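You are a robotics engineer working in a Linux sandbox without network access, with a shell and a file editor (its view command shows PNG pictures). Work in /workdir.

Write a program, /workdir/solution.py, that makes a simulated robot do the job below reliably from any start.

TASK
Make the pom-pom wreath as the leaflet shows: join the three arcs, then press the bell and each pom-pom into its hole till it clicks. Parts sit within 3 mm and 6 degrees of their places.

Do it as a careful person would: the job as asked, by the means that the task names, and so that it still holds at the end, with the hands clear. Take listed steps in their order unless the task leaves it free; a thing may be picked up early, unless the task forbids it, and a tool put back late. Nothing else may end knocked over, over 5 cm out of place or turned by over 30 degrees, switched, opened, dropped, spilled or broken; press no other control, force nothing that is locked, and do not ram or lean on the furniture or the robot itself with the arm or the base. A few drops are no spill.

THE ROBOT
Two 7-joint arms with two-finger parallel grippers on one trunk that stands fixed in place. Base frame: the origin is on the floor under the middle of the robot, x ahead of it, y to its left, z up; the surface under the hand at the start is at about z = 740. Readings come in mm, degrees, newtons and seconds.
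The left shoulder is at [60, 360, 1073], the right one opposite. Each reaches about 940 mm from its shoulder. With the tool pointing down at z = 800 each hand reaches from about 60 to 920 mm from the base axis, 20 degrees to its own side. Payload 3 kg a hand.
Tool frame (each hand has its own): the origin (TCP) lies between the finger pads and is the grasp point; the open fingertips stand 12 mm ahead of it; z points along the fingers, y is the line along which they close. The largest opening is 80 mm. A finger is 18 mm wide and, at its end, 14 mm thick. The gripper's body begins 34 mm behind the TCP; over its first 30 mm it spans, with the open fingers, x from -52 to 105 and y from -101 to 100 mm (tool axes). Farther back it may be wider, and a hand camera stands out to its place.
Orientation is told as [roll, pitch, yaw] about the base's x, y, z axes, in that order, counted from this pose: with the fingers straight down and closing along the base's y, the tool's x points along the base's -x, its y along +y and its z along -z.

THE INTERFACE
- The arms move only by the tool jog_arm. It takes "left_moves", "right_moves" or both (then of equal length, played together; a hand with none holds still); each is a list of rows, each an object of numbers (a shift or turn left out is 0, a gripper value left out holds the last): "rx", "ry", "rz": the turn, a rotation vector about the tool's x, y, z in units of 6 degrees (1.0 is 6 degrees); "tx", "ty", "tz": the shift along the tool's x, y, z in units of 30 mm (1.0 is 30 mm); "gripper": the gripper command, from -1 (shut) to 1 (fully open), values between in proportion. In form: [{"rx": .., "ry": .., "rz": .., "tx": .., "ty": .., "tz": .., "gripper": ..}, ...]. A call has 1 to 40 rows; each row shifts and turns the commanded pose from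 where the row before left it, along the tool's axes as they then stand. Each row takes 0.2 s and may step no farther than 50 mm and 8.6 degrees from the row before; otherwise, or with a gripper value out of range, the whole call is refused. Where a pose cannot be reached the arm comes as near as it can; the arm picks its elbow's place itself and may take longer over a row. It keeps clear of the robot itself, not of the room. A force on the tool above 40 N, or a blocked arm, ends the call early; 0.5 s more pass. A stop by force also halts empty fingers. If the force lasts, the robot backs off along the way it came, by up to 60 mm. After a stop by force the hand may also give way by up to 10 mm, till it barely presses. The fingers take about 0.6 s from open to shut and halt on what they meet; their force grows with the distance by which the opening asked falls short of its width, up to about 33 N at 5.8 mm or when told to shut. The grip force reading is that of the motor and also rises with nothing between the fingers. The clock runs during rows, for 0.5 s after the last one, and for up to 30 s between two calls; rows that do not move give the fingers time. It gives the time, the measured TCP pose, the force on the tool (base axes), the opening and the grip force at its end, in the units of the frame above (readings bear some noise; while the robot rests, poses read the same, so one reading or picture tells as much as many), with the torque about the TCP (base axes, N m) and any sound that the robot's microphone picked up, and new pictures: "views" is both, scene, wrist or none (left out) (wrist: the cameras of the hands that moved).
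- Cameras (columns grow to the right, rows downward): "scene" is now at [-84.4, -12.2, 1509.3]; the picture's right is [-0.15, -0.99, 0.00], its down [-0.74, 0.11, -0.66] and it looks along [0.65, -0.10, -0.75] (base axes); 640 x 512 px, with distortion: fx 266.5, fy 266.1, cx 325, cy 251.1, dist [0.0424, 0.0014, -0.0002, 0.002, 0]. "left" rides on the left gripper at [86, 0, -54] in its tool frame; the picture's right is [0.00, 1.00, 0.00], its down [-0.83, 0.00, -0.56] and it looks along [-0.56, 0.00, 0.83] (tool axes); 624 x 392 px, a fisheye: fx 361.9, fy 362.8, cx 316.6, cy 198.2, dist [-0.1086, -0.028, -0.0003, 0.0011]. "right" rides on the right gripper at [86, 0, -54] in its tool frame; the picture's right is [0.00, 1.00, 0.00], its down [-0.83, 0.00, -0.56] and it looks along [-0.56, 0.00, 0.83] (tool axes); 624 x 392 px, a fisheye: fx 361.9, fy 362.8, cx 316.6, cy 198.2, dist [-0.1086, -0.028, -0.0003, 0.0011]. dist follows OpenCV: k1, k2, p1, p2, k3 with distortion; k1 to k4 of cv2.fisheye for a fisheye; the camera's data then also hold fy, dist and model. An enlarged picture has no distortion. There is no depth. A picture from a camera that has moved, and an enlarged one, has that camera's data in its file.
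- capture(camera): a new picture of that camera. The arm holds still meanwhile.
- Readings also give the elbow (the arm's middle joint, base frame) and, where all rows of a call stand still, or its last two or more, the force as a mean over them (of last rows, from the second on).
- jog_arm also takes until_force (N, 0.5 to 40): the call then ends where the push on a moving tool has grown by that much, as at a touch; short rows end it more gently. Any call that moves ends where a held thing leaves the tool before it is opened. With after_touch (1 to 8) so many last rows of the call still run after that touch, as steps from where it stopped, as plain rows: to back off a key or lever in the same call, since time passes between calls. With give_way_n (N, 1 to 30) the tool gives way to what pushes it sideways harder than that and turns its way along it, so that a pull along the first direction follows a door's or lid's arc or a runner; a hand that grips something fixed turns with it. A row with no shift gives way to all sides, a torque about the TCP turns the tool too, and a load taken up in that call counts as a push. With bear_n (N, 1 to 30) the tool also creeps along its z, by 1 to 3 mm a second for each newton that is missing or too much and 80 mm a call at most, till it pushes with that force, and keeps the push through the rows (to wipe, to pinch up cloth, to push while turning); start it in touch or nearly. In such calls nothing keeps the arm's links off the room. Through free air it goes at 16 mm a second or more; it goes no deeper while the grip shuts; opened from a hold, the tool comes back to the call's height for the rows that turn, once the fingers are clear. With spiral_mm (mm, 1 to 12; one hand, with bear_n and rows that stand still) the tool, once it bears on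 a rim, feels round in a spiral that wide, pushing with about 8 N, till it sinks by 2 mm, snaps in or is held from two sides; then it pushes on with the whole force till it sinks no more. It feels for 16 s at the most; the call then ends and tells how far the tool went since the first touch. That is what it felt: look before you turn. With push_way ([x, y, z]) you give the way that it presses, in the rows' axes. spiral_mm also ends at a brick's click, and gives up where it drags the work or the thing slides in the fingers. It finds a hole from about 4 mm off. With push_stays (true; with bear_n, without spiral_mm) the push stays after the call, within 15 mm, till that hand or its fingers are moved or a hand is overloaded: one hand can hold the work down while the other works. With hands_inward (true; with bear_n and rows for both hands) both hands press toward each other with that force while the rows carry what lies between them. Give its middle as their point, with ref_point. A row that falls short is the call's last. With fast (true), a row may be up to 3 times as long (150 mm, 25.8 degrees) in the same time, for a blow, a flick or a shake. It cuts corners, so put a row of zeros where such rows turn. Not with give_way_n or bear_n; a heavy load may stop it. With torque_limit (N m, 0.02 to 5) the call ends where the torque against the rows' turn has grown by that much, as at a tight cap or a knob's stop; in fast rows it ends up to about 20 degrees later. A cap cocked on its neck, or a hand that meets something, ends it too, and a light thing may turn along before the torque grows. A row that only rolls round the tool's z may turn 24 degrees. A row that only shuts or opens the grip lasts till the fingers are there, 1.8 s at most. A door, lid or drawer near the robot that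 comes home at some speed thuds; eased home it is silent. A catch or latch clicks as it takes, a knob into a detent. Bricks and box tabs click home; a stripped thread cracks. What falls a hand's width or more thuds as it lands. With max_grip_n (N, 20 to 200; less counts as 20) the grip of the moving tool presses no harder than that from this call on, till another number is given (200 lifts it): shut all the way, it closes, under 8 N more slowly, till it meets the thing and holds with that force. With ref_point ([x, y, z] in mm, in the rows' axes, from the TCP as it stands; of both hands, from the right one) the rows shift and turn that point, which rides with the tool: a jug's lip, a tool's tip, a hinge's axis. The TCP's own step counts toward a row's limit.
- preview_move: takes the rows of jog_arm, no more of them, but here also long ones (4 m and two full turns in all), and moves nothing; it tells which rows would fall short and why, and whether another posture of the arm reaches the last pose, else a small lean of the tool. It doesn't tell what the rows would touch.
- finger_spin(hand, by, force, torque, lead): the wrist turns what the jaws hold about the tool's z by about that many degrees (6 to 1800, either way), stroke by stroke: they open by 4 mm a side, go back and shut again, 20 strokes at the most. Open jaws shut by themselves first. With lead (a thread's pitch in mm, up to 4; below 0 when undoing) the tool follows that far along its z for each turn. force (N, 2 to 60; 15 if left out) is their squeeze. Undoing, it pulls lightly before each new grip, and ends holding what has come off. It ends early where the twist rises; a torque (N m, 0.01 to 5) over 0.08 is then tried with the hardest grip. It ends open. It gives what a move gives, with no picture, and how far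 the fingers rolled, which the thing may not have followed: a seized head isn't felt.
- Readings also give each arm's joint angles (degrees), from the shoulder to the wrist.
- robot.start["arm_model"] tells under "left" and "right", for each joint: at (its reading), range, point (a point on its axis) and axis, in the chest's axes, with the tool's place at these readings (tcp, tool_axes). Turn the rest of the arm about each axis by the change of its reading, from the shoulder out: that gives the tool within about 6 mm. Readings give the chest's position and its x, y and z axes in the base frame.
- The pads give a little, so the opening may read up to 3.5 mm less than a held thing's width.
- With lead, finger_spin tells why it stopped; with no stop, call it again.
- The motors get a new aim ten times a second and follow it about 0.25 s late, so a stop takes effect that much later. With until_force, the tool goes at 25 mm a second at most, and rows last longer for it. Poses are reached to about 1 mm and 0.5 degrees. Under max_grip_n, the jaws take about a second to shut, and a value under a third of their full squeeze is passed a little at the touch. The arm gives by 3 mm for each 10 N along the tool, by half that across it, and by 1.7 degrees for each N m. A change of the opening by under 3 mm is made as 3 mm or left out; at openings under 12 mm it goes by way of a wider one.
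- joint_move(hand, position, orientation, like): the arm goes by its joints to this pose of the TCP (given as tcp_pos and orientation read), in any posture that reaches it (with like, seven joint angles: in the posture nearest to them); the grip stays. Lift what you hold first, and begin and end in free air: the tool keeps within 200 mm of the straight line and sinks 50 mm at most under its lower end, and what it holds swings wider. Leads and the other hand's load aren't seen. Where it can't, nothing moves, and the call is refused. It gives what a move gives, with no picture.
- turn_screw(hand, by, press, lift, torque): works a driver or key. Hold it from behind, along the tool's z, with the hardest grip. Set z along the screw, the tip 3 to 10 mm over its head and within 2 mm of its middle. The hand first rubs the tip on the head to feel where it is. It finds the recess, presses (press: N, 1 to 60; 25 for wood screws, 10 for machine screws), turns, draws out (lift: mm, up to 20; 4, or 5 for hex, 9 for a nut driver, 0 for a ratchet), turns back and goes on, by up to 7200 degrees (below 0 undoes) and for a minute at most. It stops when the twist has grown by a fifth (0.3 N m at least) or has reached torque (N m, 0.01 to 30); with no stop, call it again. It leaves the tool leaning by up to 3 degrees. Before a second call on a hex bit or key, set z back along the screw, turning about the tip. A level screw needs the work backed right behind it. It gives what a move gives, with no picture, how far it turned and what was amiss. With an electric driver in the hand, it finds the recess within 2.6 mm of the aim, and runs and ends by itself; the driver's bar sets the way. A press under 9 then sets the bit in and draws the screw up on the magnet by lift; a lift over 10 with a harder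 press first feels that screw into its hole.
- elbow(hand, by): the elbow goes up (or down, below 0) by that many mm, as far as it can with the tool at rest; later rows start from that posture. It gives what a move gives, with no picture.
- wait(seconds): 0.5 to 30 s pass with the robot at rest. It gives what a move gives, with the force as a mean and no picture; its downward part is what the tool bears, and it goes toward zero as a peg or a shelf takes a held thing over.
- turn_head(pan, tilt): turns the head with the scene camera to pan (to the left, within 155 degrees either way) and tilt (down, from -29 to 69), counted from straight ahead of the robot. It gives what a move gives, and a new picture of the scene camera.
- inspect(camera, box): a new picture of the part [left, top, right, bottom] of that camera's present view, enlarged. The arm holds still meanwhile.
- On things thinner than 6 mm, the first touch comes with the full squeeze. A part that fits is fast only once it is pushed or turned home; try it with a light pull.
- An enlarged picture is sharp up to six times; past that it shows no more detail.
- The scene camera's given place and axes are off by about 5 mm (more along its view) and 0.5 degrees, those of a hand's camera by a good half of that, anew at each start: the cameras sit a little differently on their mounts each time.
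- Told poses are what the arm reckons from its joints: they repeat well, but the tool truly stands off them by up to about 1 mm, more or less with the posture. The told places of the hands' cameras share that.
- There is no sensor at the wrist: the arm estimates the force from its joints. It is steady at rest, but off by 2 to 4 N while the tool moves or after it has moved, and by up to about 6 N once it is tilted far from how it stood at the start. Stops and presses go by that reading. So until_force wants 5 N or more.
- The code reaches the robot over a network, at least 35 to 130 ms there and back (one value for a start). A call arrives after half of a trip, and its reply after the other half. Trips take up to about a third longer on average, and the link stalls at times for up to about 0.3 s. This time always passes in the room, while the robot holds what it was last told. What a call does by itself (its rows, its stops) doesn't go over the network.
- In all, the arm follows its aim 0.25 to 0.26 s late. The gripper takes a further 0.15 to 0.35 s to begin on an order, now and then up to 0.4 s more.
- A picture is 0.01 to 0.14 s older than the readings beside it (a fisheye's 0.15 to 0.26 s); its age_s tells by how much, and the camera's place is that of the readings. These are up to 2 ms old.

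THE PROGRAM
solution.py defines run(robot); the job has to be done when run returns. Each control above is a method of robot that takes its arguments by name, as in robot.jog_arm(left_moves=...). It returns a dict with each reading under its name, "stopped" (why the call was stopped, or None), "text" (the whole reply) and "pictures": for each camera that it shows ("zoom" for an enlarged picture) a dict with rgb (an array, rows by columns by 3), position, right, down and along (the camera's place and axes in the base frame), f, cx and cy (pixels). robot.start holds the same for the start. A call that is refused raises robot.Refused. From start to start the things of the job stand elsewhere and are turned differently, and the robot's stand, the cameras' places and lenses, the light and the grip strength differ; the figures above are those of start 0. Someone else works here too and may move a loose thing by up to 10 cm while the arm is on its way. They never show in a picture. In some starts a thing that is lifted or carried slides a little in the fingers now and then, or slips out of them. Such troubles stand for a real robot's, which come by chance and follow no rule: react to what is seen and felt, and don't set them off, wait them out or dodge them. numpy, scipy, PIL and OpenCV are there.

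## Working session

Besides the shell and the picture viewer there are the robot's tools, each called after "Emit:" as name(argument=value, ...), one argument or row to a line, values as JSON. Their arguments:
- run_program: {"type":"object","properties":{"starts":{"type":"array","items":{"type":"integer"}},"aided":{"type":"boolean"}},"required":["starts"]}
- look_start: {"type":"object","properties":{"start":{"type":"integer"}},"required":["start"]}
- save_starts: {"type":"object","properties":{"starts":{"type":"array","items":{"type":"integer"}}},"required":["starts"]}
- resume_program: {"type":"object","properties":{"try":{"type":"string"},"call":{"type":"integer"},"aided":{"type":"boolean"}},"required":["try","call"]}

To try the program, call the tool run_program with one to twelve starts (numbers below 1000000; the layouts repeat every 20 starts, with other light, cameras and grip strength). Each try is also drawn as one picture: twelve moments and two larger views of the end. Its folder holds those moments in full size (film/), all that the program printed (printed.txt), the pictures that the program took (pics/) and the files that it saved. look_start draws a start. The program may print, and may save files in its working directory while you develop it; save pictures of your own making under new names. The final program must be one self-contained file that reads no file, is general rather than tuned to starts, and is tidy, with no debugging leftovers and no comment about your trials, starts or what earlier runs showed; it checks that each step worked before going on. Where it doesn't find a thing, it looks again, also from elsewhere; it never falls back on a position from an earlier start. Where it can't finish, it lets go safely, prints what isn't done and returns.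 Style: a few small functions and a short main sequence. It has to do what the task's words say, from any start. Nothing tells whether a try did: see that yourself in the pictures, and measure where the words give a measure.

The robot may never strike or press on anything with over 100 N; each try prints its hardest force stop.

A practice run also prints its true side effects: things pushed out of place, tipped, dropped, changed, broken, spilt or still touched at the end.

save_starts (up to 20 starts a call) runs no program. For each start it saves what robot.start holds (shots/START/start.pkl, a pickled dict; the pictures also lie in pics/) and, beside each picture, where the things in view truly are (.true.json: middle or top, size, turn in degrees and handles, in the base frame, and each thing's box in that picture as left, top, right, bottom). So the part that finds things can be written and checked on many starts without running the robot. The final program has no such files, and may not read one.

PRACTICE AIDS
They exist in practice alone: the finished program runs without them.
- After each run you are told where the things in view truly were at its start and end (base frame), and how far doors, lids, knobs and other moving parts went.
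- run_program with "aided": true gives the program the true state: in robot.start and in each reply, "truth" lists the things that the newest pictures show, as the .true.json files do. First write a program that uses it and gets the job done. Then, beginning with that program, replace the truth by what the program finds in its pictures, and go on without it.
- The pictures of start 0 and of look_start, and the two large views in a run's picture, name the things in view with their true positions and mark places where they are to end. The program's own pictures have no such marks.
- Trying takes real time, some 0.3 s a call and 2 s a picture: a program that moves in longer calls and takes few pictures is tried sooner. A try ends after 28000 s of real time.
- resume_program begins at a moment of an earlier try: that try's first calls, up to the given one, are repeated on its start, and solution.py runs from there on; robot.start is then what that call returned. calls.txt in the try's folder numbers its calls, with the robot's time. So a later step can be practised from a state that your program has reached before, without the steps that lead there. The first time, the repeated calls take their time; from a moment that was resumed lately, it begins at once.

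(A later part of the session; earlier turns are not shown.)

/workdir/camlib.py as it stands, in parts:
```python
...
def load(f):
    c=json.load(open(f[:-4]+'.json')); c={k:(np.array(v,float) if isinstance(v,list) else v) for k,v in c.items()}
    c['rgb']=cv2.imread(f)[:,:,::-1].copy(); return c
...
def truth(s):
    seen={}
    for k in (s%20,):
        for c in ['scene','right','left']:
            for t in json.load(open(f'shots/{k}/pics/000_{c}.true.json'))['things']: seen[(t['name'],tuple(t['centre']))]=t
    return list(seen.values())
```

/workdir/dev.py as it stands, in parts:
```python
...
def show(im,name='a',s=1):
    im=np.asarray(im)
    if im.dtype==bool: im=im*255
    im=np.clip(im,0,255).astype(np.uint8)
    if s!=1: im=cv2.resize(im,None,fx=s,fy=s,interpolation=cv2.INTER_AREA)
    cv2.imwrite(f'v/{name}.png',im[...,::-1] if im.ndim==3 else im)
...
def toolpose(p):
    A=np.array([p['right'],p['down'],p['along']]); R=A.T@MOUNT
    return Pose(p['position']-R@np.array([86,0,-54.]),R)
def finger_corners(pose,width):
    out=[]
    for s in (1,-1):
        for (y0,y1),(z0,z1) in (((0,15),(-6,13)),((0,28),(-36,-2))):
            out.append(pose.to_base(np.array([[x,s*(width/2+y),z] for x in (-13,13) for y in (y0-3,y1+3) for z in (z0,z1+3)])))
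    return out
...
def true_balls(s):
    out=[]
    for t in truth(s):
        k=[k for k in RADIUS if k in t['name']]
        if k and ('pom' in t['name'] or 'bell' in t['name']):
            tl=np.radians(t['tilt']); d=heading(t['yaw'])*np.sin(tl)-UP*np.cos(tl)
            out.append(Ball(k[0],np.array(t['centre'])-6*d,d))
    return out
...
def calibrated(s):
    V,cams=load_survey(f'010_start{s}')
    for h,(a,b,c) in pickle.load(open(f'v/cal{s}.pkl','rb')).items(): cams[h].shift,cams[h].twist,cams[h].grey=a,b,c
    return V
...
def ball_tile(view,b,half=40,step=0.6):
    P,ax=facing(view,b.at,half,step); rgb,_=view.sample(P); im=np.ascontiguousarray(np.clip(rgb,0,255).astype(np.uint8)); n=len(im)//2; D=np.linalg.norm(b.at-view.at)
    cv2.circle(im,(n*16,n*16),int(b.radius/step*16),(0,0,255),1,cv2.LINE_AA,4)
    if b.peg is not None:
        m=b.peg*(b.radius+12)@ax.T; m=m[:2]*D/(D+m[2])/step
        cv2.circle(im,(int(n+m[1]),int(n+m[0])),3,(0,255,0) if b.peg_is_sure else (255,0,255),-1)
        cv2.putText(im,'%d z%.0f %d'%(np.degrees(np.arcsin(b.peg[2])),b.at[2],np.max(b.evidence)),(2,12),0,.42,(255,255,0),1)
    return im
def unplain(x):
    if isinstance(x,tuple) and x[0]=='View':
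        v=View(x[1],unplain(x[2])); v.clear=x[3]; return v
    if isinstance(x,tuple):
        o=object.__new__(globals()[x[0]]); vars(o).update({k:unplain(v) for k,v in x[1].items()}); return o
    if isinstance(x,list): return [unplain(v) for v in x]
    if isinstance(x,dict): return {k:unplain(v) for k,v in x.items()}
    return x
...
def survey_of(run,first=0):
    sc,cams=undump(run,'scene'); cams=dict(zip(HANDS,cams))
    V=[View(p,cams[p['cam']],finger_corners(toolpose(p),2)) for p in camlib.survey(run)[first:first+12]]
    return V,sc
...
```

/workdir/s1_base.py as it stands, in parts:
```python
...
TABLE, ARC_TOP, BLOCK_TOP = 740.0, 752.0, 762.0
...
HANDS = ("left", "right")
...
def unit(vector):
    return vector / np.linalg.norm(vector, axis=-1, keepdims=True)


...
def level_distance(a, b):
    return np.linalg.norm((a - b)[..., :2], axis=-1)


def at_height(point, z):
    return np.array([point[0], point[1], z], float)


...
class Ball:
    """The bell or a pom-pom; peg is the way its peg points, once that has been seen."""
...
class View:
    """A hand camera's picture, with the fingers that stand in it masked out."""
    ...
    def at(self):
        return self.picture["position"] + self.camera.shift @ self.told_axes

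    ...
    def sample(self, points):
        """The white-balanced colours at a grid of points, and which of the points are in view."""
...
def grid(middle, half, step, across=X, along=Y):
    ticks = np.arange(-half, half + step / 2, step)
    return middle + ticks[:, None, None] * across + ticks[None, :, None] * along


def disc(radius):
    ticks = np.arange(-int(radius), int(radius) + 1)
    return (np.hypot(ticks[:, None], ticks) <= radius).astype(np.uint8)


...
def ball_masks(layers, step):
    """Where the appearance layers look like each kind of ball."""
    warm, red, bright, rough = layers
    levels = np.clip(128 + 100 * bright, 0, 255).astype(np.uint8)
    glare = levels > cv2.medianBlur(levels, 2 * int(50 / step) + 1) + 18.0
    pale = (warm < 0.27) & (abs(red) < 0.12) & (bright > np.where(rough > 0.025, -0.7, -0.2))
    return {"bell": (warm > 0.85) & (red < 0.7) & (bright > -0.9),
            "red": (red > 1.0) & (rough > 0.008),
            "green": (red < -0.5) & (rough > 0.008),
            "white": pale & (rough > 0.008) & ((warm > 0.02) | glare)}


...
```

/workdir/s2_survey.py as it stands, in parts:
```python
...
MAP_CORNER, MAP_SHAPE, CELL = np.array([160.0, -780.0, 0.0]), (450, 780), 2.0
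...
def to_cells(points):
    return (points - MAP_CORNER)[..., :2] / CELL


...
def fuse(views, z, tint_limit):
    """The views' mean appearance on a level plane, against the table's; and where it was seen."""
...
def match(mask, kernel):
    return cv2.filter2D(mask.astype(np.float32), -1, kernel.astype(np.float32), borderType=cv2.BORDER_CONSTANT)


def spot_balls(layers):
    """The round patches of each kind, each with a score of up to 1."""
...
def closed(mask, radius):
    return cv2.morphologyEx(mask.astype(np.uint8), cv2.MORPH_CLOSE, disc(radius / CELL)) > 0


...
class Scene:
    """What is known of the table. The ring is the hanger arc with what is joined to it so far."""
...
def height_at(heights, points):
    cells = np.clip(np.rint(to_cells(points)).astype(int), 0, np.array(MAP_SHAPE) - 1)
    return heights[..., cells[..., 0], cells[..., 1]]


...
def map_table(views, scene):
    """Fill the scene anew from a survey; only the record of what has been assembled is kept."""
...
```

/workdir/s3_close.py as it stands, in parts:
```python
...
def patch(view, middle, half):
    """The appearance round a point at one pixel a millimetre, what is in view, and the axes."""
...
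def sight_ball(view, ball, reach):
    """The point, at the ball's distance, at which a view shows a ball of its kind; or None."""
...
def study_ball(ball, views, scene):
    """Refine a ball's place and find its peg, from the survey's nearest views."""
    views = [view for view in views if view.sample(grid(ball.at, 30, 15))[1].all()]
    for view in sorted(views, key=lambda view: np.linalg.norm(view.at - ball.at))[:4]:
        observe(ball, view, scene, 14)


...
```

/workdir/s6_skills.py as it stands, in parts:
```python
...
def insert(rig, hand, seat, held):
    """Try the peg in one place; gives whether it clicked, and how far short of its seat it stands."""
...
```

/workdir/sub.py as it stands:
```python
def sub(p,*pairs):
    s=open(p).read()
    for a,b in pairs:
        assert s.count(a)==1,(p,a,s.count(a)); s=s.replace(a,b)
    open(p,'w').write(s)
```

```bash
cd /workdir && cat camlib.py | head -60; ls runs/029_start44 | grep -v d_ ; ls runs/029_start44 | grep d_scene; cat t24.py t26.py
```

```text
import numpy as np, cv2, json, glob
def load(f):
    c=json.load(open(f[:-4]+'.json')); c={k:(np.array(v,float) if isinstance(v,list) else v) for k,v in c.items()}
    c['rgb']=cv2.imread(f)[:,:,::-1].copy(); return c
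def pic(run,i):
    return load(sorted(glob.glob(f'runs/{run:03d}_*/pics/{i:03d}_*.png'))[0])
def axes(c): return np.array([c['right'],c['down'],c['along']])
def project(c,P):
    P=np.asarray(P,float); q=(P-c['position'])@axes(c).T
    x,y,z=q[...,0],q[...,1],q[...,2]; m=c.get('model'); k=c.get('dist')
    if m=='fisheye':
        r=np.hypot(x,y)+1e-9; t=np.arctan2(r,z); td=t*(1+k[0]*t**2+k[1]*t**4+k[2]*t**6+k[3]*t**8); a,b=x/r*td,y/r*td
    else:
        a,b=x/z,y/z
        if m=='radial':
            r2=a*a+b*b; s=1+k[0]*r2+k[1]*r2**2+k[4]*r2**3
            a,b=a*s+2*k[2]*a*b+k[3]*(r2+2*a*a),b*s+k[2]*(r2+2*b*b)+2*k[3]*a*b
    return np.stack([c['f']*a+c['cx'],c.get('fy',c['f'])*b+c['cy']],-1)
def rays(c,uv):
    uv=np.asarray(uv,float); sh=uv.shape[:-1]; K=np.array([[c['f'],0,c['cx']],[0,c.get('fy',c['f']),c['cy']],[0,0,1]]); u=uv.reshape(-1,1,2)
    m=c.get('model')
    n=cv2.fisheye.undistortPoints(u,K,np.array(c['dist'])) if m=='fisheye' else cv2.undistortPoints(u,K,np.array(c['dist']) if m else None)
    d=np.c_[n.reshape(-1,2),np.ones(len(n))]@axes(c); d/=np.linalg.norm(d,axis=1,keepdims=True)
    return d.reshape(*sh,3)
def onplane(c,uv,z):
    d=rays(c,uv); return c['position']+d*((z-c['position'][2])/d[...,2])[...,None]
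def ortho(c,ctr,z,half,res):
    n=int(2*half/res); g=(np.arange(n)-(n-1)/2)*res
    X,Y=np.meshgrid(ctr[0]+g,ctr[1]-g); uv=project(c,np.stack([X,Y,X*0+z],-1)).astype(np.float32)
    return cv2.remap(c['rgb'],uv[...,0],uv[...,1],cv2.INTER_LINEAR)
def survey(run):
    d=glob.glob(f'runs/{run}*')[0]
    return [dict(load(f),cam=f.split('_')[-1][:-4]) for f in sorted(glob.glob(d+'/pics/*.png')) if ('_left' in f or '_right' in f) and '/000_' not in f]
def truth(s):
    seen={}
    for k in (s%20,):
        for c in ['scene','right','left']:
            for t in json.load(open(f'shots/{k}/pics/000_{c}.true.json'))['things']: seen[(t['name'],tuple(t['centre']))]=t
    return list(seen.values())
calls.txt
film
film.png
joints.npy
log.txt
pics
printed.txt
solution.py
tiles.png
d_scene_0028_c13.pkl
d_scene_0263_c118.pkl
d_scene_0948_c485.pkl
d_scene_0995_c502.pkl
d_scene_1041_c518.pkl
d_scene_1080_c531.pkl
d_scene_1185_c576.pkl
from dev import *
from multiprocessing import Pool
def one(s):
    old=pickle.load(open(f'v/scene{s}.pkl','rb')); V=calibrated(s)
    sc=Scene(); map_table(V,sc)
    for b in sc.balls: study_ball(b,V,sc)
    tb=true_balls(s); ta=true_arcs(s)
    miss=[(t.kind,t.at[:2]) for t in tb if min([99]+[level_distance(t.at,b.at) for b in sc.likely(t.kind)])>16]
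    ae=[min([99]+[level_distance(t.outline(),a.outline()).max() for a in sc.arcs]) for t in ta]
    return s,len(tb),miss,np.round(ae),[a.has_loop for a in sc.arcs],len(sc.blocks),'sure',sum(b.peg_is_sure for b in sc.balls),sum(b.peg_is_sure for b in old.balls),len(sc.balls),len(old.balls)
for r in Pool(3).map(one,range(20,30)): print(*r)
from dev import *
from multiprocessing import Pool
def one(s):
    V=calibrated(s)
    sc=Scene(); map_table(V,sc); out=[]
    tb=true_balls(s)
    for i,b in enumerate(sc.balls):
        n=sum(view.sample(grid(b.at, 30, 15))[1].all() for view in V)
        study_ball(b,V,sc)
        ok=min(level_distance(t.at,b.at) for t in tb if t.kind==b.kind)<16
        miss=[np.linalg.norm(np.cross(b.at-o,unit(p-o))) for o,p,w in b.sightings]
        out.append((ok,s,i,b.kind,b.at,n,len(b.sightings),round(float(np.max(b.evidence))),b.peg_is_sure,np.round(miss,1)))
    return out
R=sum(Pool(2).map(one,range(20,30)),[])
for r in R:
    if not r[0] or r[6]<min(r[5],4) or r[5]<2: print(*r)
```

```bash
cd /workdir && cat > t28.py <<'E'
from dev import *
V,sc=survey_of('029_start44')
print([(b.kind,b.at) for b in true_balls(44) if b.kind=='white'])
high,_=fuse(V,BLOCK_TOP,3.0); low,seen=fuse(V,746,0.5)
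m=ball_masks(high,CELL)['white']
a=np.dstack([128+200*high[0],128+200*high[1],128+100*high[2]]); b=np.dstack([255*m,high[3]*5000,128+100*high[2]])
show(np.vstack([a[::-1,::-1],b[::-1,::-1]]),'a',1.3)
for s,b in spot_balls(high):
    if b.kind=='white': print(round(float(s),2),b.at)
T=[]
for p in ([648,-532,760],[723,-514,760]):
    row=[]
    for v in sorted(V,key=lambda v:np.linalg.norm(v.at-p)):
        if v.sample(grid(np.array(p,float),30,15))[1].all() and len(row)<4:
            row.append(ball_tile(v,Ball('white',np.array(p,float)),80,0.8))
    T.append(np.hstack(row+[row[0]*0]*(4-len(row))))
show(np.vstack(T),'b')
E
python3 t28.py
```

```text
[('white', array([452.54, -40.44, 772.  ])), ('white', array([532.26, -45.75, 760.  ])), ('white', array([ 722.65, -514.85,  760.  ])), ('white', array([586.86,  28.89, 772.  ])), ('white', array([ 649.06, -531.84,  760.  ])), ('white', array([ 469. , -396.1,  760. ]))]
0.68 [446. -42. 760.]
0.8 [ 468. -396.  760.]
0.91 [530. -48. 760.]
0.6 [586. 558. 760.]
0.8 [590.  14. 760.]
0.66 [774. 704. 760.]
0.56 [ 786. -712.  760.]
0.65 [820.  80. 760.]
0.59 [824. -30. 760.]
0.62 [ 830. -268.  760.]
0.58 [836. -80. 760.]
0.56 [ 920. -230.  760.]
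0.64 [ 960. -278.  760.]
0.55 [ 974. -208.  760.]
0.62 [1030.  174.  760.]
0.62 [1042. -298.  760.]
0.56 [1050. -204.  760.]
```

View /workdir/v/a.png

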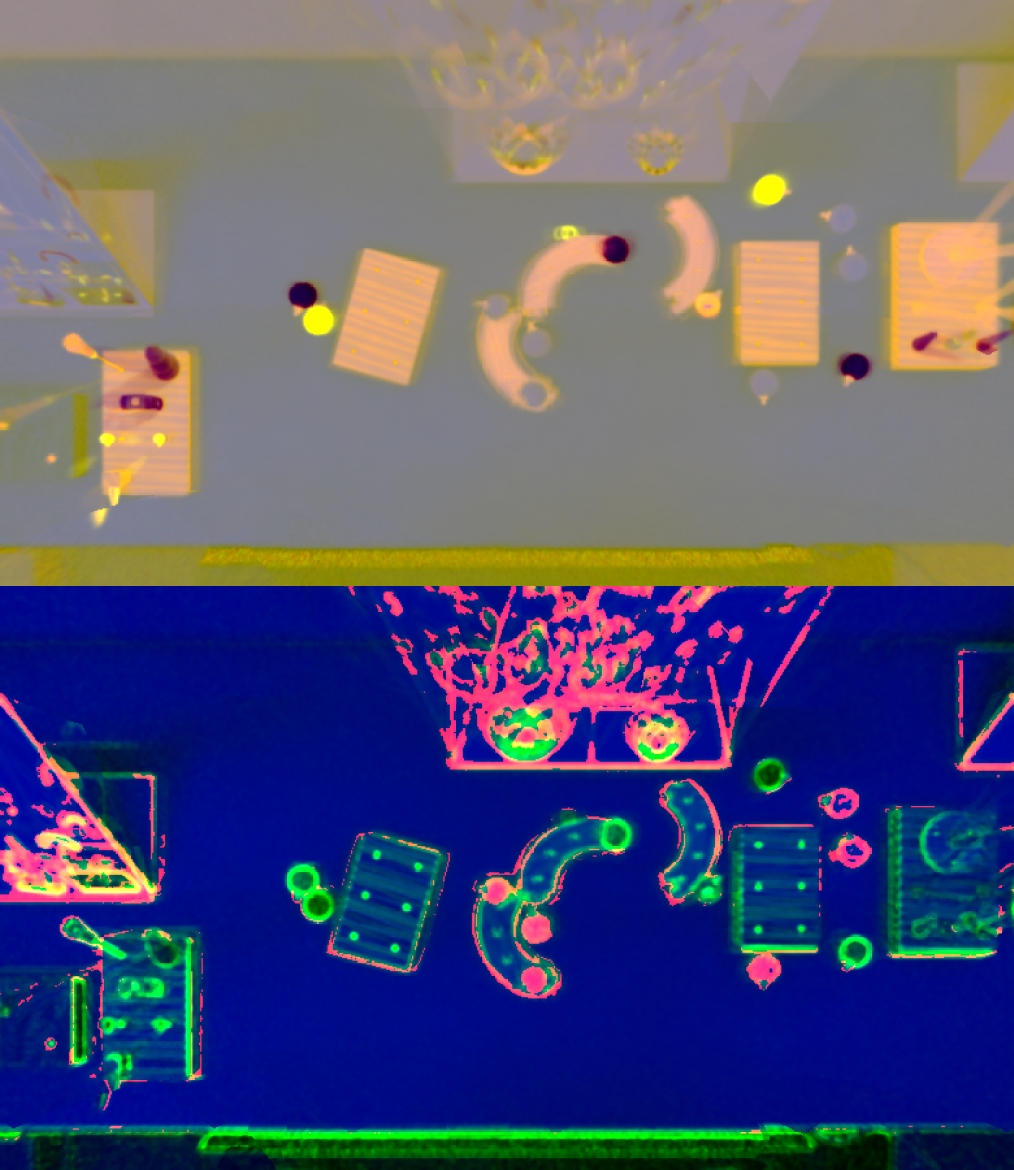

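View /workdir/v/b.png

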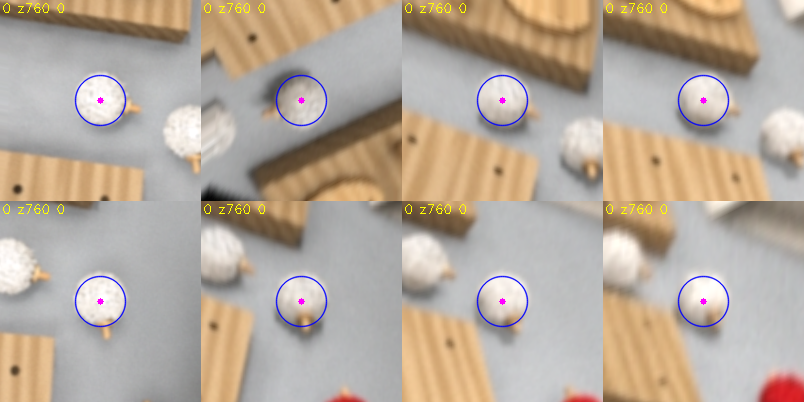

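```bash
cd /workdir && ls runs | tr '\n' ' '; python3 - <<'E'
from dev import *
for t in truth(44):
    if 'pom' not in t['name'] and 'arc' not in t['name']: print(t['name'],t['centre'],t.get('size'),t.get('yaw'),t.get('tilt'))
E
nproc
```

```text
002_start1 003_start0 004_start0 005_start0 006_start0 007_start0 008_start0 009_start0 010_start20 010_start21 010_start22 010_start23 010_start24 010_start25 010_start26 010_start27 010_start28 010_start29 011_start5 012_start19 013_start19 014_start19 015_start19 016_start19 017_start19 018_start25 018_start26 018_start27 019_start25 019_start26 019_start27 020_start27 021_start27 022_start27 023_start27 024_start27 025_start27 026_start27 027_start40 027_start41 027_start48 028_start40 028_start42 028_start43 029_start44 029_start45 029_start46 029_start49 029_start50 029_start51 wreath bell [594.0, -315.0, 758.0] [35.0, 35.0, 47.0] -40.0 90
2
```

```bash
cd /workdir && cat > t29.py <<'E'
# first-survey regression on all stored starts
from dev import *
from multiprocessing import Pool
RUNS=[f'010_start{s}' for s in range(20,30)]+['027_start41','027_start48','028_start40','028_start42','028_start43']+sorted(r[5:] for r in glob.glob('runs/029*')+glob.glob('runs/03*'))
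def views_of(r):
    s=int(r.split('start')[1])
    if r.startswith('010'): return calibrated(s),s
    f=sorted(glob.glob(f'runs/{r}/d_scene*'))[0]
    sc,cams=unplain(pickle.load(open(f,'rb'))); cams=dict(zip(HANDS,cams))
    return [View(p,cams[p['cam']],finger_corners(toolpose(p),2)) for p in camlib.survey(r,0,12)],s
def one(r):
    V,s=views_of(r); tb=true_balls(s)
    high,_=fuse(V,BLOCK_TOP,3.0); low,seen=fuse(V,746,0.5)
    np.savez(f'v/fused_{r}.npz',high=high.astype(np.float32),low=low.astype(np.float32),seen=seen)
    return r,len(tb)
if __name__=='__main__':
    for r in Pool(2).map(one,RUNS): print(*r,end='; ')
E
python3 - <<'E'
import sys; sys.path.insert(0,'/workdir')
from sub import sub
sub('/workdir/camlib.py',("""def survey(run):
    d=glob.glob(f'runs/{run}*')[0]
    return [dict(load(f),cam=f.split('_')[-1][:-4]) for f in sorted(glob.glob(d+'/pics/*.png')) if ('_left' in f or '_right' in f) and '/000_' not in f]""",
"""def survey(run,first=0,n=9999):
    d=glob.glob(f'runs/{run}*')[0]
    F=[f for f in sorted(glob.glob(d+'/pics/*.png')) if ('_left' in f or '_right' in f) and '/000_' not in f]
    return [dict(load(f),cam=f.split('_')[-1][:-4]) for f in F[first:first+n]]"""))
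E
time python3 t29.py
```

```text
010_start20 12; 010_start21 12; 010_start22 12; 010_start23 12; 010_start24 12; 010_start25 12; 010_start26 12; 010_start27 12; 010_start28 12; 010_start29 12; 027_start41 12; 027_start48 12; 028_start40 12; 028_start42 12; 028_start43 12; 029_start44 12; 029_start45 12; 029_start46 12; 029_start49 12; 029_start50 12; 029_start51 12; 
real	1m5.323s
user	1m48.072s
sys	0m6.233s
```

```bash
cd /workdir && cat > t30.py <<'E'
# white-mask variants on the fused maps
from dev import *
F={f[8:-4]:dict(np.load(f)) for f in sorted(glob.glob('v/fused_*.npz'))}
def variants(layers,step=CELL):
    warm, red, bright, rough = layers
    levels = np.clip(128 + 100 * bright, 0, 255).astype(np.uint8)
    glare = levels > cv2.medianBlur(levels, 2 * int(50 / step) + 1) + 18.0
    pale = (warm < 0.27) & (abs(red) < 0.12) & (bright > np.where(rough > 0.025, -0.7, -0.2))
    old=pale & (rough > 0.008) & ((warm > 0.02) | glare)
    yield 'old',old
    yield 'glare&warm',old|(pale&glare&(warm>0.02))
    yield 'r.005',pale & (rough > 0.005) & ((warm > 0.02) | glare)
    yield 'r.004',pale & (rough > 0.004) & ((warm > 0.02) | glare)
    yield 'norough',pale & ((warm > 0.03) | glare)
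    yield 'closed',closed(old,10)&pale
def scores(mask):
    core = disc(16 / CELL); rim = disc(33 / CELL) - np.pad(disc(27 / CELL), 3)
    return cv2.GaussianBlur(match(mask, core / core.sum()) - match(mask, rim / rim.sum()), (0, 0), 1.5)
R={}
for r,f in F.items():
    s=int(r.split('start')[1]); tb=[b for b in true_balls(s) if b.kind=='white']
    for n,m in variants(f['high']):
        sc=scores(m); pk=np.argwhere((sc>0.3)&(sc==cv2.dilate(sc,disc(14))))
        P=np.array([at_height(MAP_CORNER[:2]+CELL*c,760) for c in pk]); S=sc[tuple(pk.T)]
        ok=np.array([min(level_distance(p,t.at) for t in tb)<20 for p in P])
        tr=[max([0]+[x for p,x in zip(P,S) if level_distance(p,t.at)<20]) for t in tb]
        R.setdefault(n,[]).append((s,min(tr),int(((S>0.55)&~ok&(abs(P[:,1])<700)).sum())))
for n,v in R.items(): print(n,' '.join('%d:%.2f/%d'%x for x in v))
E
python3 t30.py
```

```text
old 20:0.00/10 21:0.69/13 22:0.82/15 23:0.68/18 24:0.67/16 25:0.61/15 26:0.77/18 27:0.78/10 28:0.84/10 29:0.67/12 41:0.74/14 48:0.84/13 40:0.71/8 42:0.81/12 43:0.72/8 44:0.44/11 45:0.64/9 46:0.70/12 49:0.59/9 50:0.68/7 51:0.70/11
glare&warm 20:0.00/17 21:0.69/17 22:0.82/18 23:0.68/22 24:0.67/19 25:0.61/18 26:0.77/24 27:0.78/17 28:0.84/16 29:0.67/19 41:0.74/19 48:0.84/17 40:0.72/10 42:0.81/14 43:0.72/13 44:0.68/15 45:0.64/12 46:0.70/17 49:0.76/14 50:0.68/13 51:0.70/16
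r.005 20:0.00/14 21:0.64/8 22:0.74/16 23:0.68/15 24:0.67/15 25:0.61/8 26:0.76/15 27:0.74/10 28:0.81/11 29:0.67/9 41:0.66/12 48:0.81/14 40:0.73/12 42:0.76/17 43:0.72/15 44:0.67/15 45:0.64/10 46:0.68/14 49:0.75/15 50:0.64/13 51:0.70/11
r.004 20:0.00/13 21:0.63/10 22:0.71/17 23:0.68/19 24:0.67/12 25:0.61/11 26:0.76/13 27:0.72/11 28:0.81/13 29:0.67/11 41:0.66/12 48:0.81/15 40:0.73/12 42:0.76/18 43:0.72/15 44:0.67/17 45:0.64/8 46:0.68/13 49:0.74/17 50:0.64/11 51:0.70/10
norough 20:0.75/14 21:0.71/7 22:0.77/8 23:0.70/12 24:0.68/8 25:0.66/8 26:0.87/10 27:0.78/13 28:0.86/13 29:0.67/10 41:0.73/7 48:0.84/11 40:0.84/9 42:0.83/7 43:0.75/14 44:0.68/5 45:0.70/6 46:0.80/14 49:0.77/10 50:0.71/11 51:0.73/9
closed 20:0.00/18 21:0.61/18 22:0.71/22 23:0.65/21 24:0.67/21 25:0.61/19 26:0.71/22 27:0.66/16 28:0.81/20 29:0.67/23 41:0.68/18 48:0.81/22 40:0.58/16 42:0.60/22 43:0.65/18 44:0.68/19 45:0.63/12 46:0.68/16 49:0.68/16 50:0.66/15 51:0.62/19
```

```bash
cd /workdir && cat > t31.py <<'E'
from dev import *
F={f[8:-4]:dict(np.load(f)) for f in sorted(glob.glob('v/fused_*.npz'))}
def variants(layers,step=CELL):
    warm, red, bright, rough = layers
    levels = np.clip(128 + 100 * bright, 0, 255).astype(np.uint8)
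    glare = levels > cv2.medianBlur(levels, 2 * int(50 / step) + 1) + 18.0
    pale = (warm < 0.27) & (abs(red) < 0.12) & (bright > np.where(rough > 0.025, -0.7, -0.2))
    return pale & (rough > 0.008) & ((warm > 0.02) | glare),pale & ((warm > 0.03) | glare)
def scores(mask):
    core = disc(16 / CELL); rim = disc(33 / CELL) - np.pad(disc(27 / CELL), 3)
    return cv2.GaussianBlur(match(mask, core / core.sum()) - match(mask, rim / rim.sum()), (0, 0), 1.5)
T=[];seen=set()
for r,f in F.items():
    s=int(r.split('start')[1]); tb=[b for b in true_balls(s) if b.kind=='white']
    a,b=variants(f['high']); sa,sb=[cv2.dilate(scores(m),disc(8)) for m in (a,b)]
    for t in tb:
        x,y=height_at(sa,t.at),height_at(sb,t.at)
        if min(x,y)<0.72:
            i,j=np.rint(to_cells(t.at)).astype(int); h=f['high']
            im=np.dstack([128+200*h[0],128+200*h[1],128+100*h[2]]); m=np.dstack([a*255,b*255,h[3]*5000])
            tile=np.vstack([np.pad(k,((40,40),(40,40),(0,0)))[i:i+80,j:j+80][::-1,::-1] for k in (im,m)]); tile=cv2.resize(np.clip(tile,0,255).astype(np.uint8),None,fx=1.5,fy=1.5)
            cv2.putText(tile,'%d %.2f %.2f'%(s,x,y),(2,12),0,.45,(255,255,255),1); T.append(tile)
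T+=[T[0]*0]*(-len(T)%9)
show(np.vstack([np.hstack(T[i:i+9]) for i in range(0,len(T),9)]))
print([b.at for b in true_balls(20) if b.kind=='white'])
E
python3 t31.py
```

```text
[array([541.15, 136.6 , 760.  ]), array([744.35, 103.15, 760.  ]), array([ 762.54, -222.99,  760.  ]), array([891.27, 320.78, 759.72]), array([ 569.09, -427.86,  760.  ]), array([ 803.64, -398.95,  760.  ])]
```

View /workdir/v/a.png

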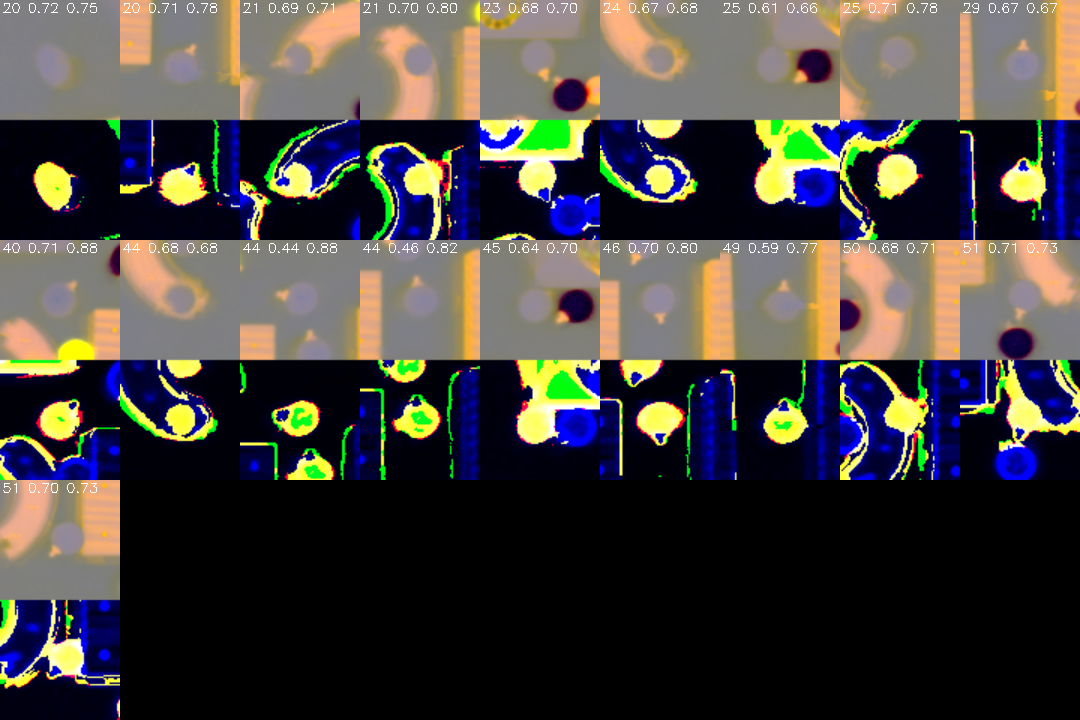

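```bash
cd /workdir && cat t25.py; ls runs/02[789]*/d_obs* | wc -l; cat > t32.py <<'E'
# survey regression: true/false candidates, sightings
from dev import *
import dev
from t29 import RUNS, views_of
from multiprocessing import Pool
def one(r):
    V,s=views_of(r); tb=true_balls(s); f=np.load(f'v/fused_{r}.npz')
    dev.fuse=lambda views,z,lim: (f['high'],None) if z==BLOCK_TOP else (f['low'],f['seen'])
    sc=Scene(); map_table(V,sc); out=[]
    for i,b in enumerate(sc.balls):
        n=sum(view.sample(grid(b.at, 30, 15))[1].all() for view in V)
        study_ball(b,V,sc)
        ok=min(level_distance(t.at,b.at) for t in tb if t.kind==b.kind)<18
        miss=[np.linalg.norm(np.cross(b.at-o,unit(p-o))) for o,p,w in b.sightings]
        if not ok or len(miss)<3 or max(miss)>4: out.append(f"  {'true ' if ok else 'FALSE'} {i} {b.kind} {b.at.round()} views {n} seen {len(miss)} ev {np.max(b.evidence):.0f} {b.peg_is_sure} {np.round(miss,1)}")
    lost=[(t.kind,t.at[:2].round()) for t in tb if min([99]+[level_distance(t.at,b.at) for b in sc.balls if b.kind==t.kind])>18]
    return '\n'.join([f'{s} sure {sum(b.peg_is_sure for b in sc.balls)} lost {lost}']+out)
for r in Pool(2).map(one,RUNS): print(r)
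E
time python3 t32.py > v/t32_old.txt; cat v/t32_old.txt
```

```text
from dev import *
import zlib,dev
def cases():
    for f in sorted(glob.glob('runs/0*/d_obs_*.pkz')):
        d=pickle.loads(zlib.decompress(open(f,'rb').read()))
        if len(d)<4: continue
        b,v,w=unplain(d[:3]); yield f[5:8]+f[14:16]+'_'+f[-8:-4],b,v,w.astype(float),d[3]
def score(view,ball,masks,reach=30):
    layers, seen, axes = patch(view, ball.at, reach + 32)
    mask = masks(layers, 1.0)[ball.kind] & seen
    core, rim = disc(ball.radius - 3), disc(30) - np.pad(disc(25), 5)
    shown = match(seen, core / core.sum())
    s = match(mask, core / core.sum()) / (shown + 0.01) - match(mask, rim) / (match(seen, rim) + 1)
    return (s * (shown > 0.6))[32:-32, 32:-32].max(), [np.percentile(l[52:-52,52:-52],[10,50]) for l in layers]
def new(layers,step):
    m=ball_masks(layers,step); warm,red,bright,rough=layers
    m['white']|=(warm>0.02)&(warm<0.27)&(abs(red)<0.12)&(bright>-0.9)&(rough>0.02)
    return m
if __name__=='__main__':
    R=[]
    for n,b,v,w,t in cases():
        a,st=score(v,b,ball_masks); R.append((round(float(a),2),round(float(score(v,b,new)[0]),2),n,b.kind,bool(t),st))
    R.sort(key=lambda r:r[0]); print(len(R))
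    for r in R[:22]: print(*r[:5],*r[5][:3],r[5][3]*100)
    print('new',sorted(r[1] for r in R if r[4])[:12])
319
20 sure 9 lost []
  true  10 white [882. 324. 760.] views 2 seen 2 ev 0 False [0.7 1.4]
  FALSE 12 white [ 852. -624.  760.] views 3 seen 1 ev 0 False [0.]
  FALSE 13 white [836. 176. 760.] views 4 seen 0 ev 0 False []
  FALSE 14 white [ 848. -229.  760.] views 4 seen 1 ev 0 False [0.]
21 sure 11 lost []
  FALSE 12 white [595. 570. 760.] views 3 seen 1 ev 0 False [0.]
22 sure 10 lost []
  true  5 green [539. 427. 760.] views 2 seen 2 ev 119 True [0.1 0.2]
  FALSE 12 white [ 786. -564.  760.] views 3 seen 0 ev 0 False []
  FALSE 13 white [798. 217. 760.] views 4 seen 1 ev 0 False [0.]
23 sure 12 lost []
  true  0 bell [ 710. -316.  758.] views 4 seen 2 ev 158 True [0.1 0.2]
  FALSE 11 white [ 800. -671.  760.] views 2 seen 1 ev 0 False [0.]
  FALSE 13 white [788. 126. 760.] views 5 seen 0 ev 0 False []
24 sure 12 lost []
  FALSE 12 white [908.  90. 760.] views 4 seen 0 ev 0 False []
  FALSE 13 white [788.  78. 760.] views 8 seen 0 ev 0 False []
  FALSE 14 white [595. 573. 760.] views 2 seen 1 ev 0 False [0.]
25 sure 9 lost [('white', array([764.,  73.]))]
  true  0 bell [ 709. -424.  758.] views 4 seen 2 ev 184 True [0.1 0.5]
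  true  9 white [ 634. -564.  760.] views 2 seen 2 ev 67 True [0.  0.9]
  FALSE 11 white [586. 560. 760.] views 3 seen 0 ev 0 False []
  FALSE 12 white [852. 100. 760.] views 6 seen 0 ev 0 False []
26 sure 11 lost []
  true  11 white [ 662. -483.  762.] views 4 seen 4 ev 121 True [0.4 2.9 1.2 4.7]
  FALSE 12 white [976. 244. 760.] views 3 seen 0 ev 0 False []
  FALSE 13 white [ 778. -662.  760.] views 2 seen 0 ev 0 False []
  FALSE 14 white [ 574. -116.  760.] views 8 seen 0 ev 0 False []
27 sure 12 lost []
  FALSE 3 red [ 684. -579.  760.] views 2 seen 1 ev 36 True [0.]
  FALSE 13 white [ 800. -473.  760.] views 4 seen 1 ev 0 False [0.]
  FALSE 14 white [846. -98. 760.] views 6 seen 0 ev 0 False []
  FALSE 15 white [ 778. -662.  760.] views 2 seen 0 ev 0 False []
28 sure 10 lost []
  true  5 green [538. 504. 760.] views 2 seen 2 ev 10 False [0.7 1.7]
  true  6 white [622. 290. 760.] views 5 seen 1 ev 11 False [0.]
  FALSE 12 white [774. 288. 760.] views 5 seen 0 ev 0 False []
  FALSE 13 white [ 800. -473.  760.] views 4 seen 1 ev 0 False [0.]
29 sure 11 lost []
  FALSE 11 white [597. 661. 760.] views 2 seen 1 ev 0 False [0.]
  FALSE 13 white [ 774. -656.  760.] views 2 seen 0 ev 0 False []
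  FALSE 14 white [ 786. -608.  760.] views 3 seen 0 ev 0 False []
41 sure 12 lost []
  FALSE 12 white [936. 194. 760.] views 6 seen 0 ev 0 False []
48 sure 12 lost []
  FALSE 12 white [ 792. -466.  760.] views 5 seen 0 ev 0 False []
40 sure 8 lost []
  FALSE 12 white [1032.  296.  760.] views 1 seen 0 ev 0 False []
  FALSE 13 white [644. 672. 760.] views 3 seen 1 ev 1 False [0.]
  FALSE 14 white [ 834. -608.  760.] views 3 seen 0 ev 0 False []
42 sure 11 lost []
  FALSE 12 white [ 790. -562.  760.] views 3 seen 0 ev 0 False []
43 sure 12 lost []
  true  0 bell [ 710. -316.  758.] views 4 seen 1 ev 90 True [0.]
  true  10 white [ 716. -427.  760.] views 4 seen 2 ev 81 True [0.2 0.7]
  FALSE 12 white [ 788. -660.  760.] views 3 seen 0 ev 0 False []
44 sure 8 lost [('white', array([ 723., -515.])), ('white', array([ 649., -532.]))]
  true  8 white [ 472. -396.  761.] views 4 seen 2 ev 24 False [0.4 0.7]
45 sure 11 lost [('white', array([764.,  73.]))]
46 sure 11 lost []
  FALSE 12 white [ 784. -666.  760.] views 2 seen 0 ev 0 False []
49 sure 10 lost []
  true  6 white [ 472. -435.  761.] views 3 seen 2 ev 141 True [0.3 0.8]
  true  8 white [ 728. -321.  761.] views 4 seen 2 ev 82 True [0.2 1.7]
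  FALSE 11 white [592. 673. 760.] views 3 seen 1 ev 0 False [0.]
  true  12 white [ 591. -458.  760.] views 4 seen 1 ev 32 False [0.]
  FALSE 13 white [ 792. -616.  760.] views 3 seen 0 ev 0 False []
50 sure 11 lost [('white', array([ 753., -405.]))]
  FALSE 8 white [ 758. -425.  760.] views 5 seen 1 ev 12 False [0.]
  FALSE 12 white [ 884. -614.  760.] views 3 seen 0 ev 0 False []
51 sure 10 lost []
  true  8 white [ 687. -478.  760.] views 4 seen 1 ev 17 False [0.]
  FALSE 12 white [870.  72. 760.] views 6 seen 0 ev 0 False []
  FALSE 13 white [ 886. -664.  760.] views 3 seen 0 ev 0 False []
real	2m49.893s
user	5m8.068s
sys	0m9.981s
```

```bash
cd /workdir && python3 - <<'E'
from sub import sub
sub('s1_base.py',('"white": pale & (rough > 0.008) & ((warm > 0.02) | glare)}','"white": pale & ((warm > 0.03) | glare)}'))
E
time python3 t32.py > v/t32_new.txt; cat v/t32_new.txt
```

```text
20 sure 9 lost []
  FALSE 12 white [1046. -590.  760.] views 1 seen 0 ev 0 False []
  FALSE 13 white [1042. -548.  760.] views 2 seen 0 ev 0 False []
  FALSE 14 white [ 684. -148.  760.] views 7 seen 0 ev 0 False []
21 sure 11 lost []
  FALSE 9 white [290. 636. 760.] views 2 seen 0 ev 0 False []
  FALSE 11 white [ 577. -539.  760.] views 3 seen 1 ev 33 False [0.]
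22 sure 10 lost []
  true  5 green [539. 427. 760.] views 2 seen 2 ev 119 True [0.1 0.2]
  FALSE 12 white [ 927. -560.  760.] views 1 seen 1 ev 0 False [0.]
  FALSE 13 white [ 798. -574.  760.] views 3 seen 1 ev 0 False [0.]
23 sure 12 lost []
  true  0 bell [ 710. -316.  758.] views 4 seen 2 ev 158 True [0.1 0.2]
  FALSE 11 white [290. 686. 760.] views 2 seen 0 ev 0 False []
  FALSE 13 white [ 530. -186.  760.] views 5 seen 0 ev 0 False []
24 sure 12 lost []
  FALSE 9 white [288. 638. 760.] views 2 seen 0 ev 0 False []
  FALSE 13 white [634. -20. 760.] views 5 seen 0 ev 0 False []
  FALSE 14 white [595. 573. 760.] views 2 seen 1 ev 0 False [0.]
25 sure 9 lost [('white', array([764.,  73.]))]
  true  0 bell [ 709. -424.  758.] views 4 seen 2 ev 184 True [0.1 0.5]
  true  9 white [ 634. -564.  760.] views 2 seen 2 ev 67 True [0.  0.9]
  FALSE 11 white [292. 632. 760.] views 2 seen 0 ev 0 False []
  FALSE 12 white [590. -22. 760.] views 6 seen 0 ev 0 False []
  FALSE 13 white [ 514. -246.  760.] views 5 seen 0 ev 0 False []
26 sure 10 lost []
  true  11 white [ 661. -475.  760.] views 4 seen 1 ev 11 False [0.]
  FALSE 12 white [286. 688. 760.] views 2 seen 0 ev 0 False []
  FALSE 13 white [554. 110. 760.] views 7 seen 0 ev 0 False []
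27 sure 12 lost []
  FALSE 3 red [ 684. -579.  760.] views 2 seen 1 ev 36 True [0.]
  FALSE 13 white [ 644. -568.  760.] views 2 seen 0 ev 0 False []
  FALSE 14 white [606.   0. 760.] views 6 seen 0 ev 0 False []
  FALSE 15 white [ 710. -676.  760.] views 3 seen 0 ev 0 False []
28 sure 10 lost []
  true  5 green [538. 504. 760.] views 2 seen 2 ev 10 False [0.7 1.7]
  true  6 white [622. 289. 760.] views 5 seen 1 ev 9 False [0.]
  FALSE 12 white [ 644. -566.  760.] views 2 seen 0 ev 0 False []
  FALSE 13 white [ 649. -628.  760.] views 2 seen 1 ev 31 False [0.]
  FALSE 14 white [ 714. -682.  760.] views 3 seen 0 ev 0 False []
29 sure 11 lost []
  FALSE 11 white [597. 661. 760.] views 2 seen 1 ev 0 False [0.]
  FALSE 13 white [ 496. -144.  760.] views 6 seen 0 ev 0 False []
  FALSE 14 white [ 570. -156.  760.] views 7 seen 0 ev 0 False []
41 sure 12 lost []
  FALSE 8 white [292. 630. 760.] views 1 seen 0 ev 0 False []
  FALSE 12 white [ 582. -547.  760.] views 3 seen 1 ev 33 False [0.]
48 sure 12 lost []
  FALSE 12 white [ 646. -635.  760.] views 3 seen 1 ev 35 False [0.]
  FALSE 13 white [ 944. -467.  760.] views 3 seen 1 ev 0 False [0.]
  FALSE 14 white [900. 404. 760.] views 3 seen 0 ev 0 False []
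40 sure 8 lost []
  FALSE 12 white [ 680. -152.  760.] views 7 seen 0 ev 0 False []
  FALSE 13 white [1042. -530.  760.] views 2 seen 0 ev 0 False []
  FALSE 14 white [ 720. -128.  760.] views 6 seen 0 ev 0 False []
42 sure 11 lost []
  FALSE 12 white [ 800. -573.  760.] views 3 seen 1 ev 0 False [0.]
43 sure 12 lost []
  true  0 bell [ 710. -316.  758.] views 4 seen 1 ev 90 True [0.]
  FALSE 11 white [286. 688. 760.] views 2 seen 0 ev 0 False []
  FALSE 13 white [ 602. -204.  760.] views 6 seen 0 ev 0 False []
  FALSE 14 white [ 802. -671.  761.] views 3 seen 2 ev 0 False [0.6 3.5]
44 sure 10 lost []
  FALSE 9 white [290. 630. 760.] views 1 seen 0 ev 0 False []
  true  10 white [ 649. -534.  761.] views 4 seen 4 ev 60 True [0.7 2.5 4.6 0.6]
45 sure 11 lost [('white', array([764.,  73.]))]
  FALSE 11 white [292. 630. 760.] views 1 seen 0 ev 0 False []
46 sure 11 lost []
  FALSE 11 white [290. 686. 760.] views 2 seen 0 ev 0 False []
  FALSE 13 white [ 926. -402.  760.] views 3 seen 0 ev 0 False []
  FALSE 14 white [ 914. -346.  760.] views 2 seen 0 ev 0 False []
49 sure 11 lost []
  FALSE 12 white [482.  98. 760.] views 6 seen 0 ev 0 False []
  FALSE 13 white [ 946. -618.  760.] views 1 seen 1 ev 0 False [0.]
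50 sure 11 lost [('white', array([ 753., -405.]))]
  FALSE 9 white [ 758. -426.  760.] views 5 seen 1 ev 11 False [0.]
  FALSE 12 white [1032. -599.  760.] views 2 seen 1 ev 0 False [0.]
  FALSE 13 white [1044.  300.  760.] views 2 seen 0 ev 0 False []
  FALSE 14 white [ 752. -120.  760.] views 6 seen 0 ev 0 False []
51 sure 10 lost []
  true  8 white [ 687. -478.  760.] views 4 seen 1 ev 17 False [0.]
  FALSE 10 white [400. 684. 760.] views 2 seen 0 ev 0 False []
  FALSE 13 white [686. -46. 760.] views 7 seen 0 ev 0 False []
  FALSE 14 white [ 890. -668.  760.] views 3 seen 0 ev 0 False []
real	3m0.741s
user	5m25.004s
sys	0m10.851s
```

```bash
cd /workdir && cat > t33.py <<'E'
from dev import *
from t29 import views_of
T=[]
for r,k,p in [('010_start26','white',(662,-483)),('010_start28','white',(622,290)),('028_start43','bell',(710,-316)),('029_start50','white',(756,-415)),('029_start51','white',(687,-478)),('029_start45','white',(764,73)),('027_start41','white',(582,-547)),('027_start48','white',(646,-635)),('010_start27','red',(684,-579))]:
    V,s=views_of(r); p=np.array([*p,760.]); t=min(true_balls(s),key=lambda t:level_distance(t.at,p))
    V=[v for v in V if v.sample(grid(p,30,15))[1].all()]; row=[]
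    print(r,t.kind,t.at)
    for v in sorted(V,key=lambda v:np.linalg.norm(v.at-p))[:6]:
        b=Ball(k,p); q=sight_ball(v,b,14)
        im=ball_tile(v,Ball(k,p if q is None else q),48,0.8)
        layers,seen,ax=patch(v,p if q is None else q,48); m=cv2.resize((ball_masks(layers,1.0)[k]*255).astype(np.uint8),im.shape[:2])
        cv2.putText(im,'none' if q is None else str((q-p).round()[:2]),(2,110),0,.4,(255,0,0),1); row.append(np.hstack([im,np.dstack([m]*3)[:,30:91]]))
    T.append(np.hstack(row+[row[0]*0]*(6-len(row))))
show(np.vstack(T))
E
python3 t33.py
```

```text
010_start26 white [ 662.96 -483.27  760.  ]
010_start28 white [619.  277.1 760. ]
028_start43 bell [ 709. -316.  757.]
029_start50 white [ 752.99 -404.69  760.  ]
029_start51 white [ 683.  -465.8  760. ]
029_start45 white [763.94  73.48 759.63]
027_start41 green [ 543.25 -553.09  760.  ]
027_start48 white [ 720.03 -274.36  760.  ]
010_start27 green [ 563.09 -283.25  760.  ]
```

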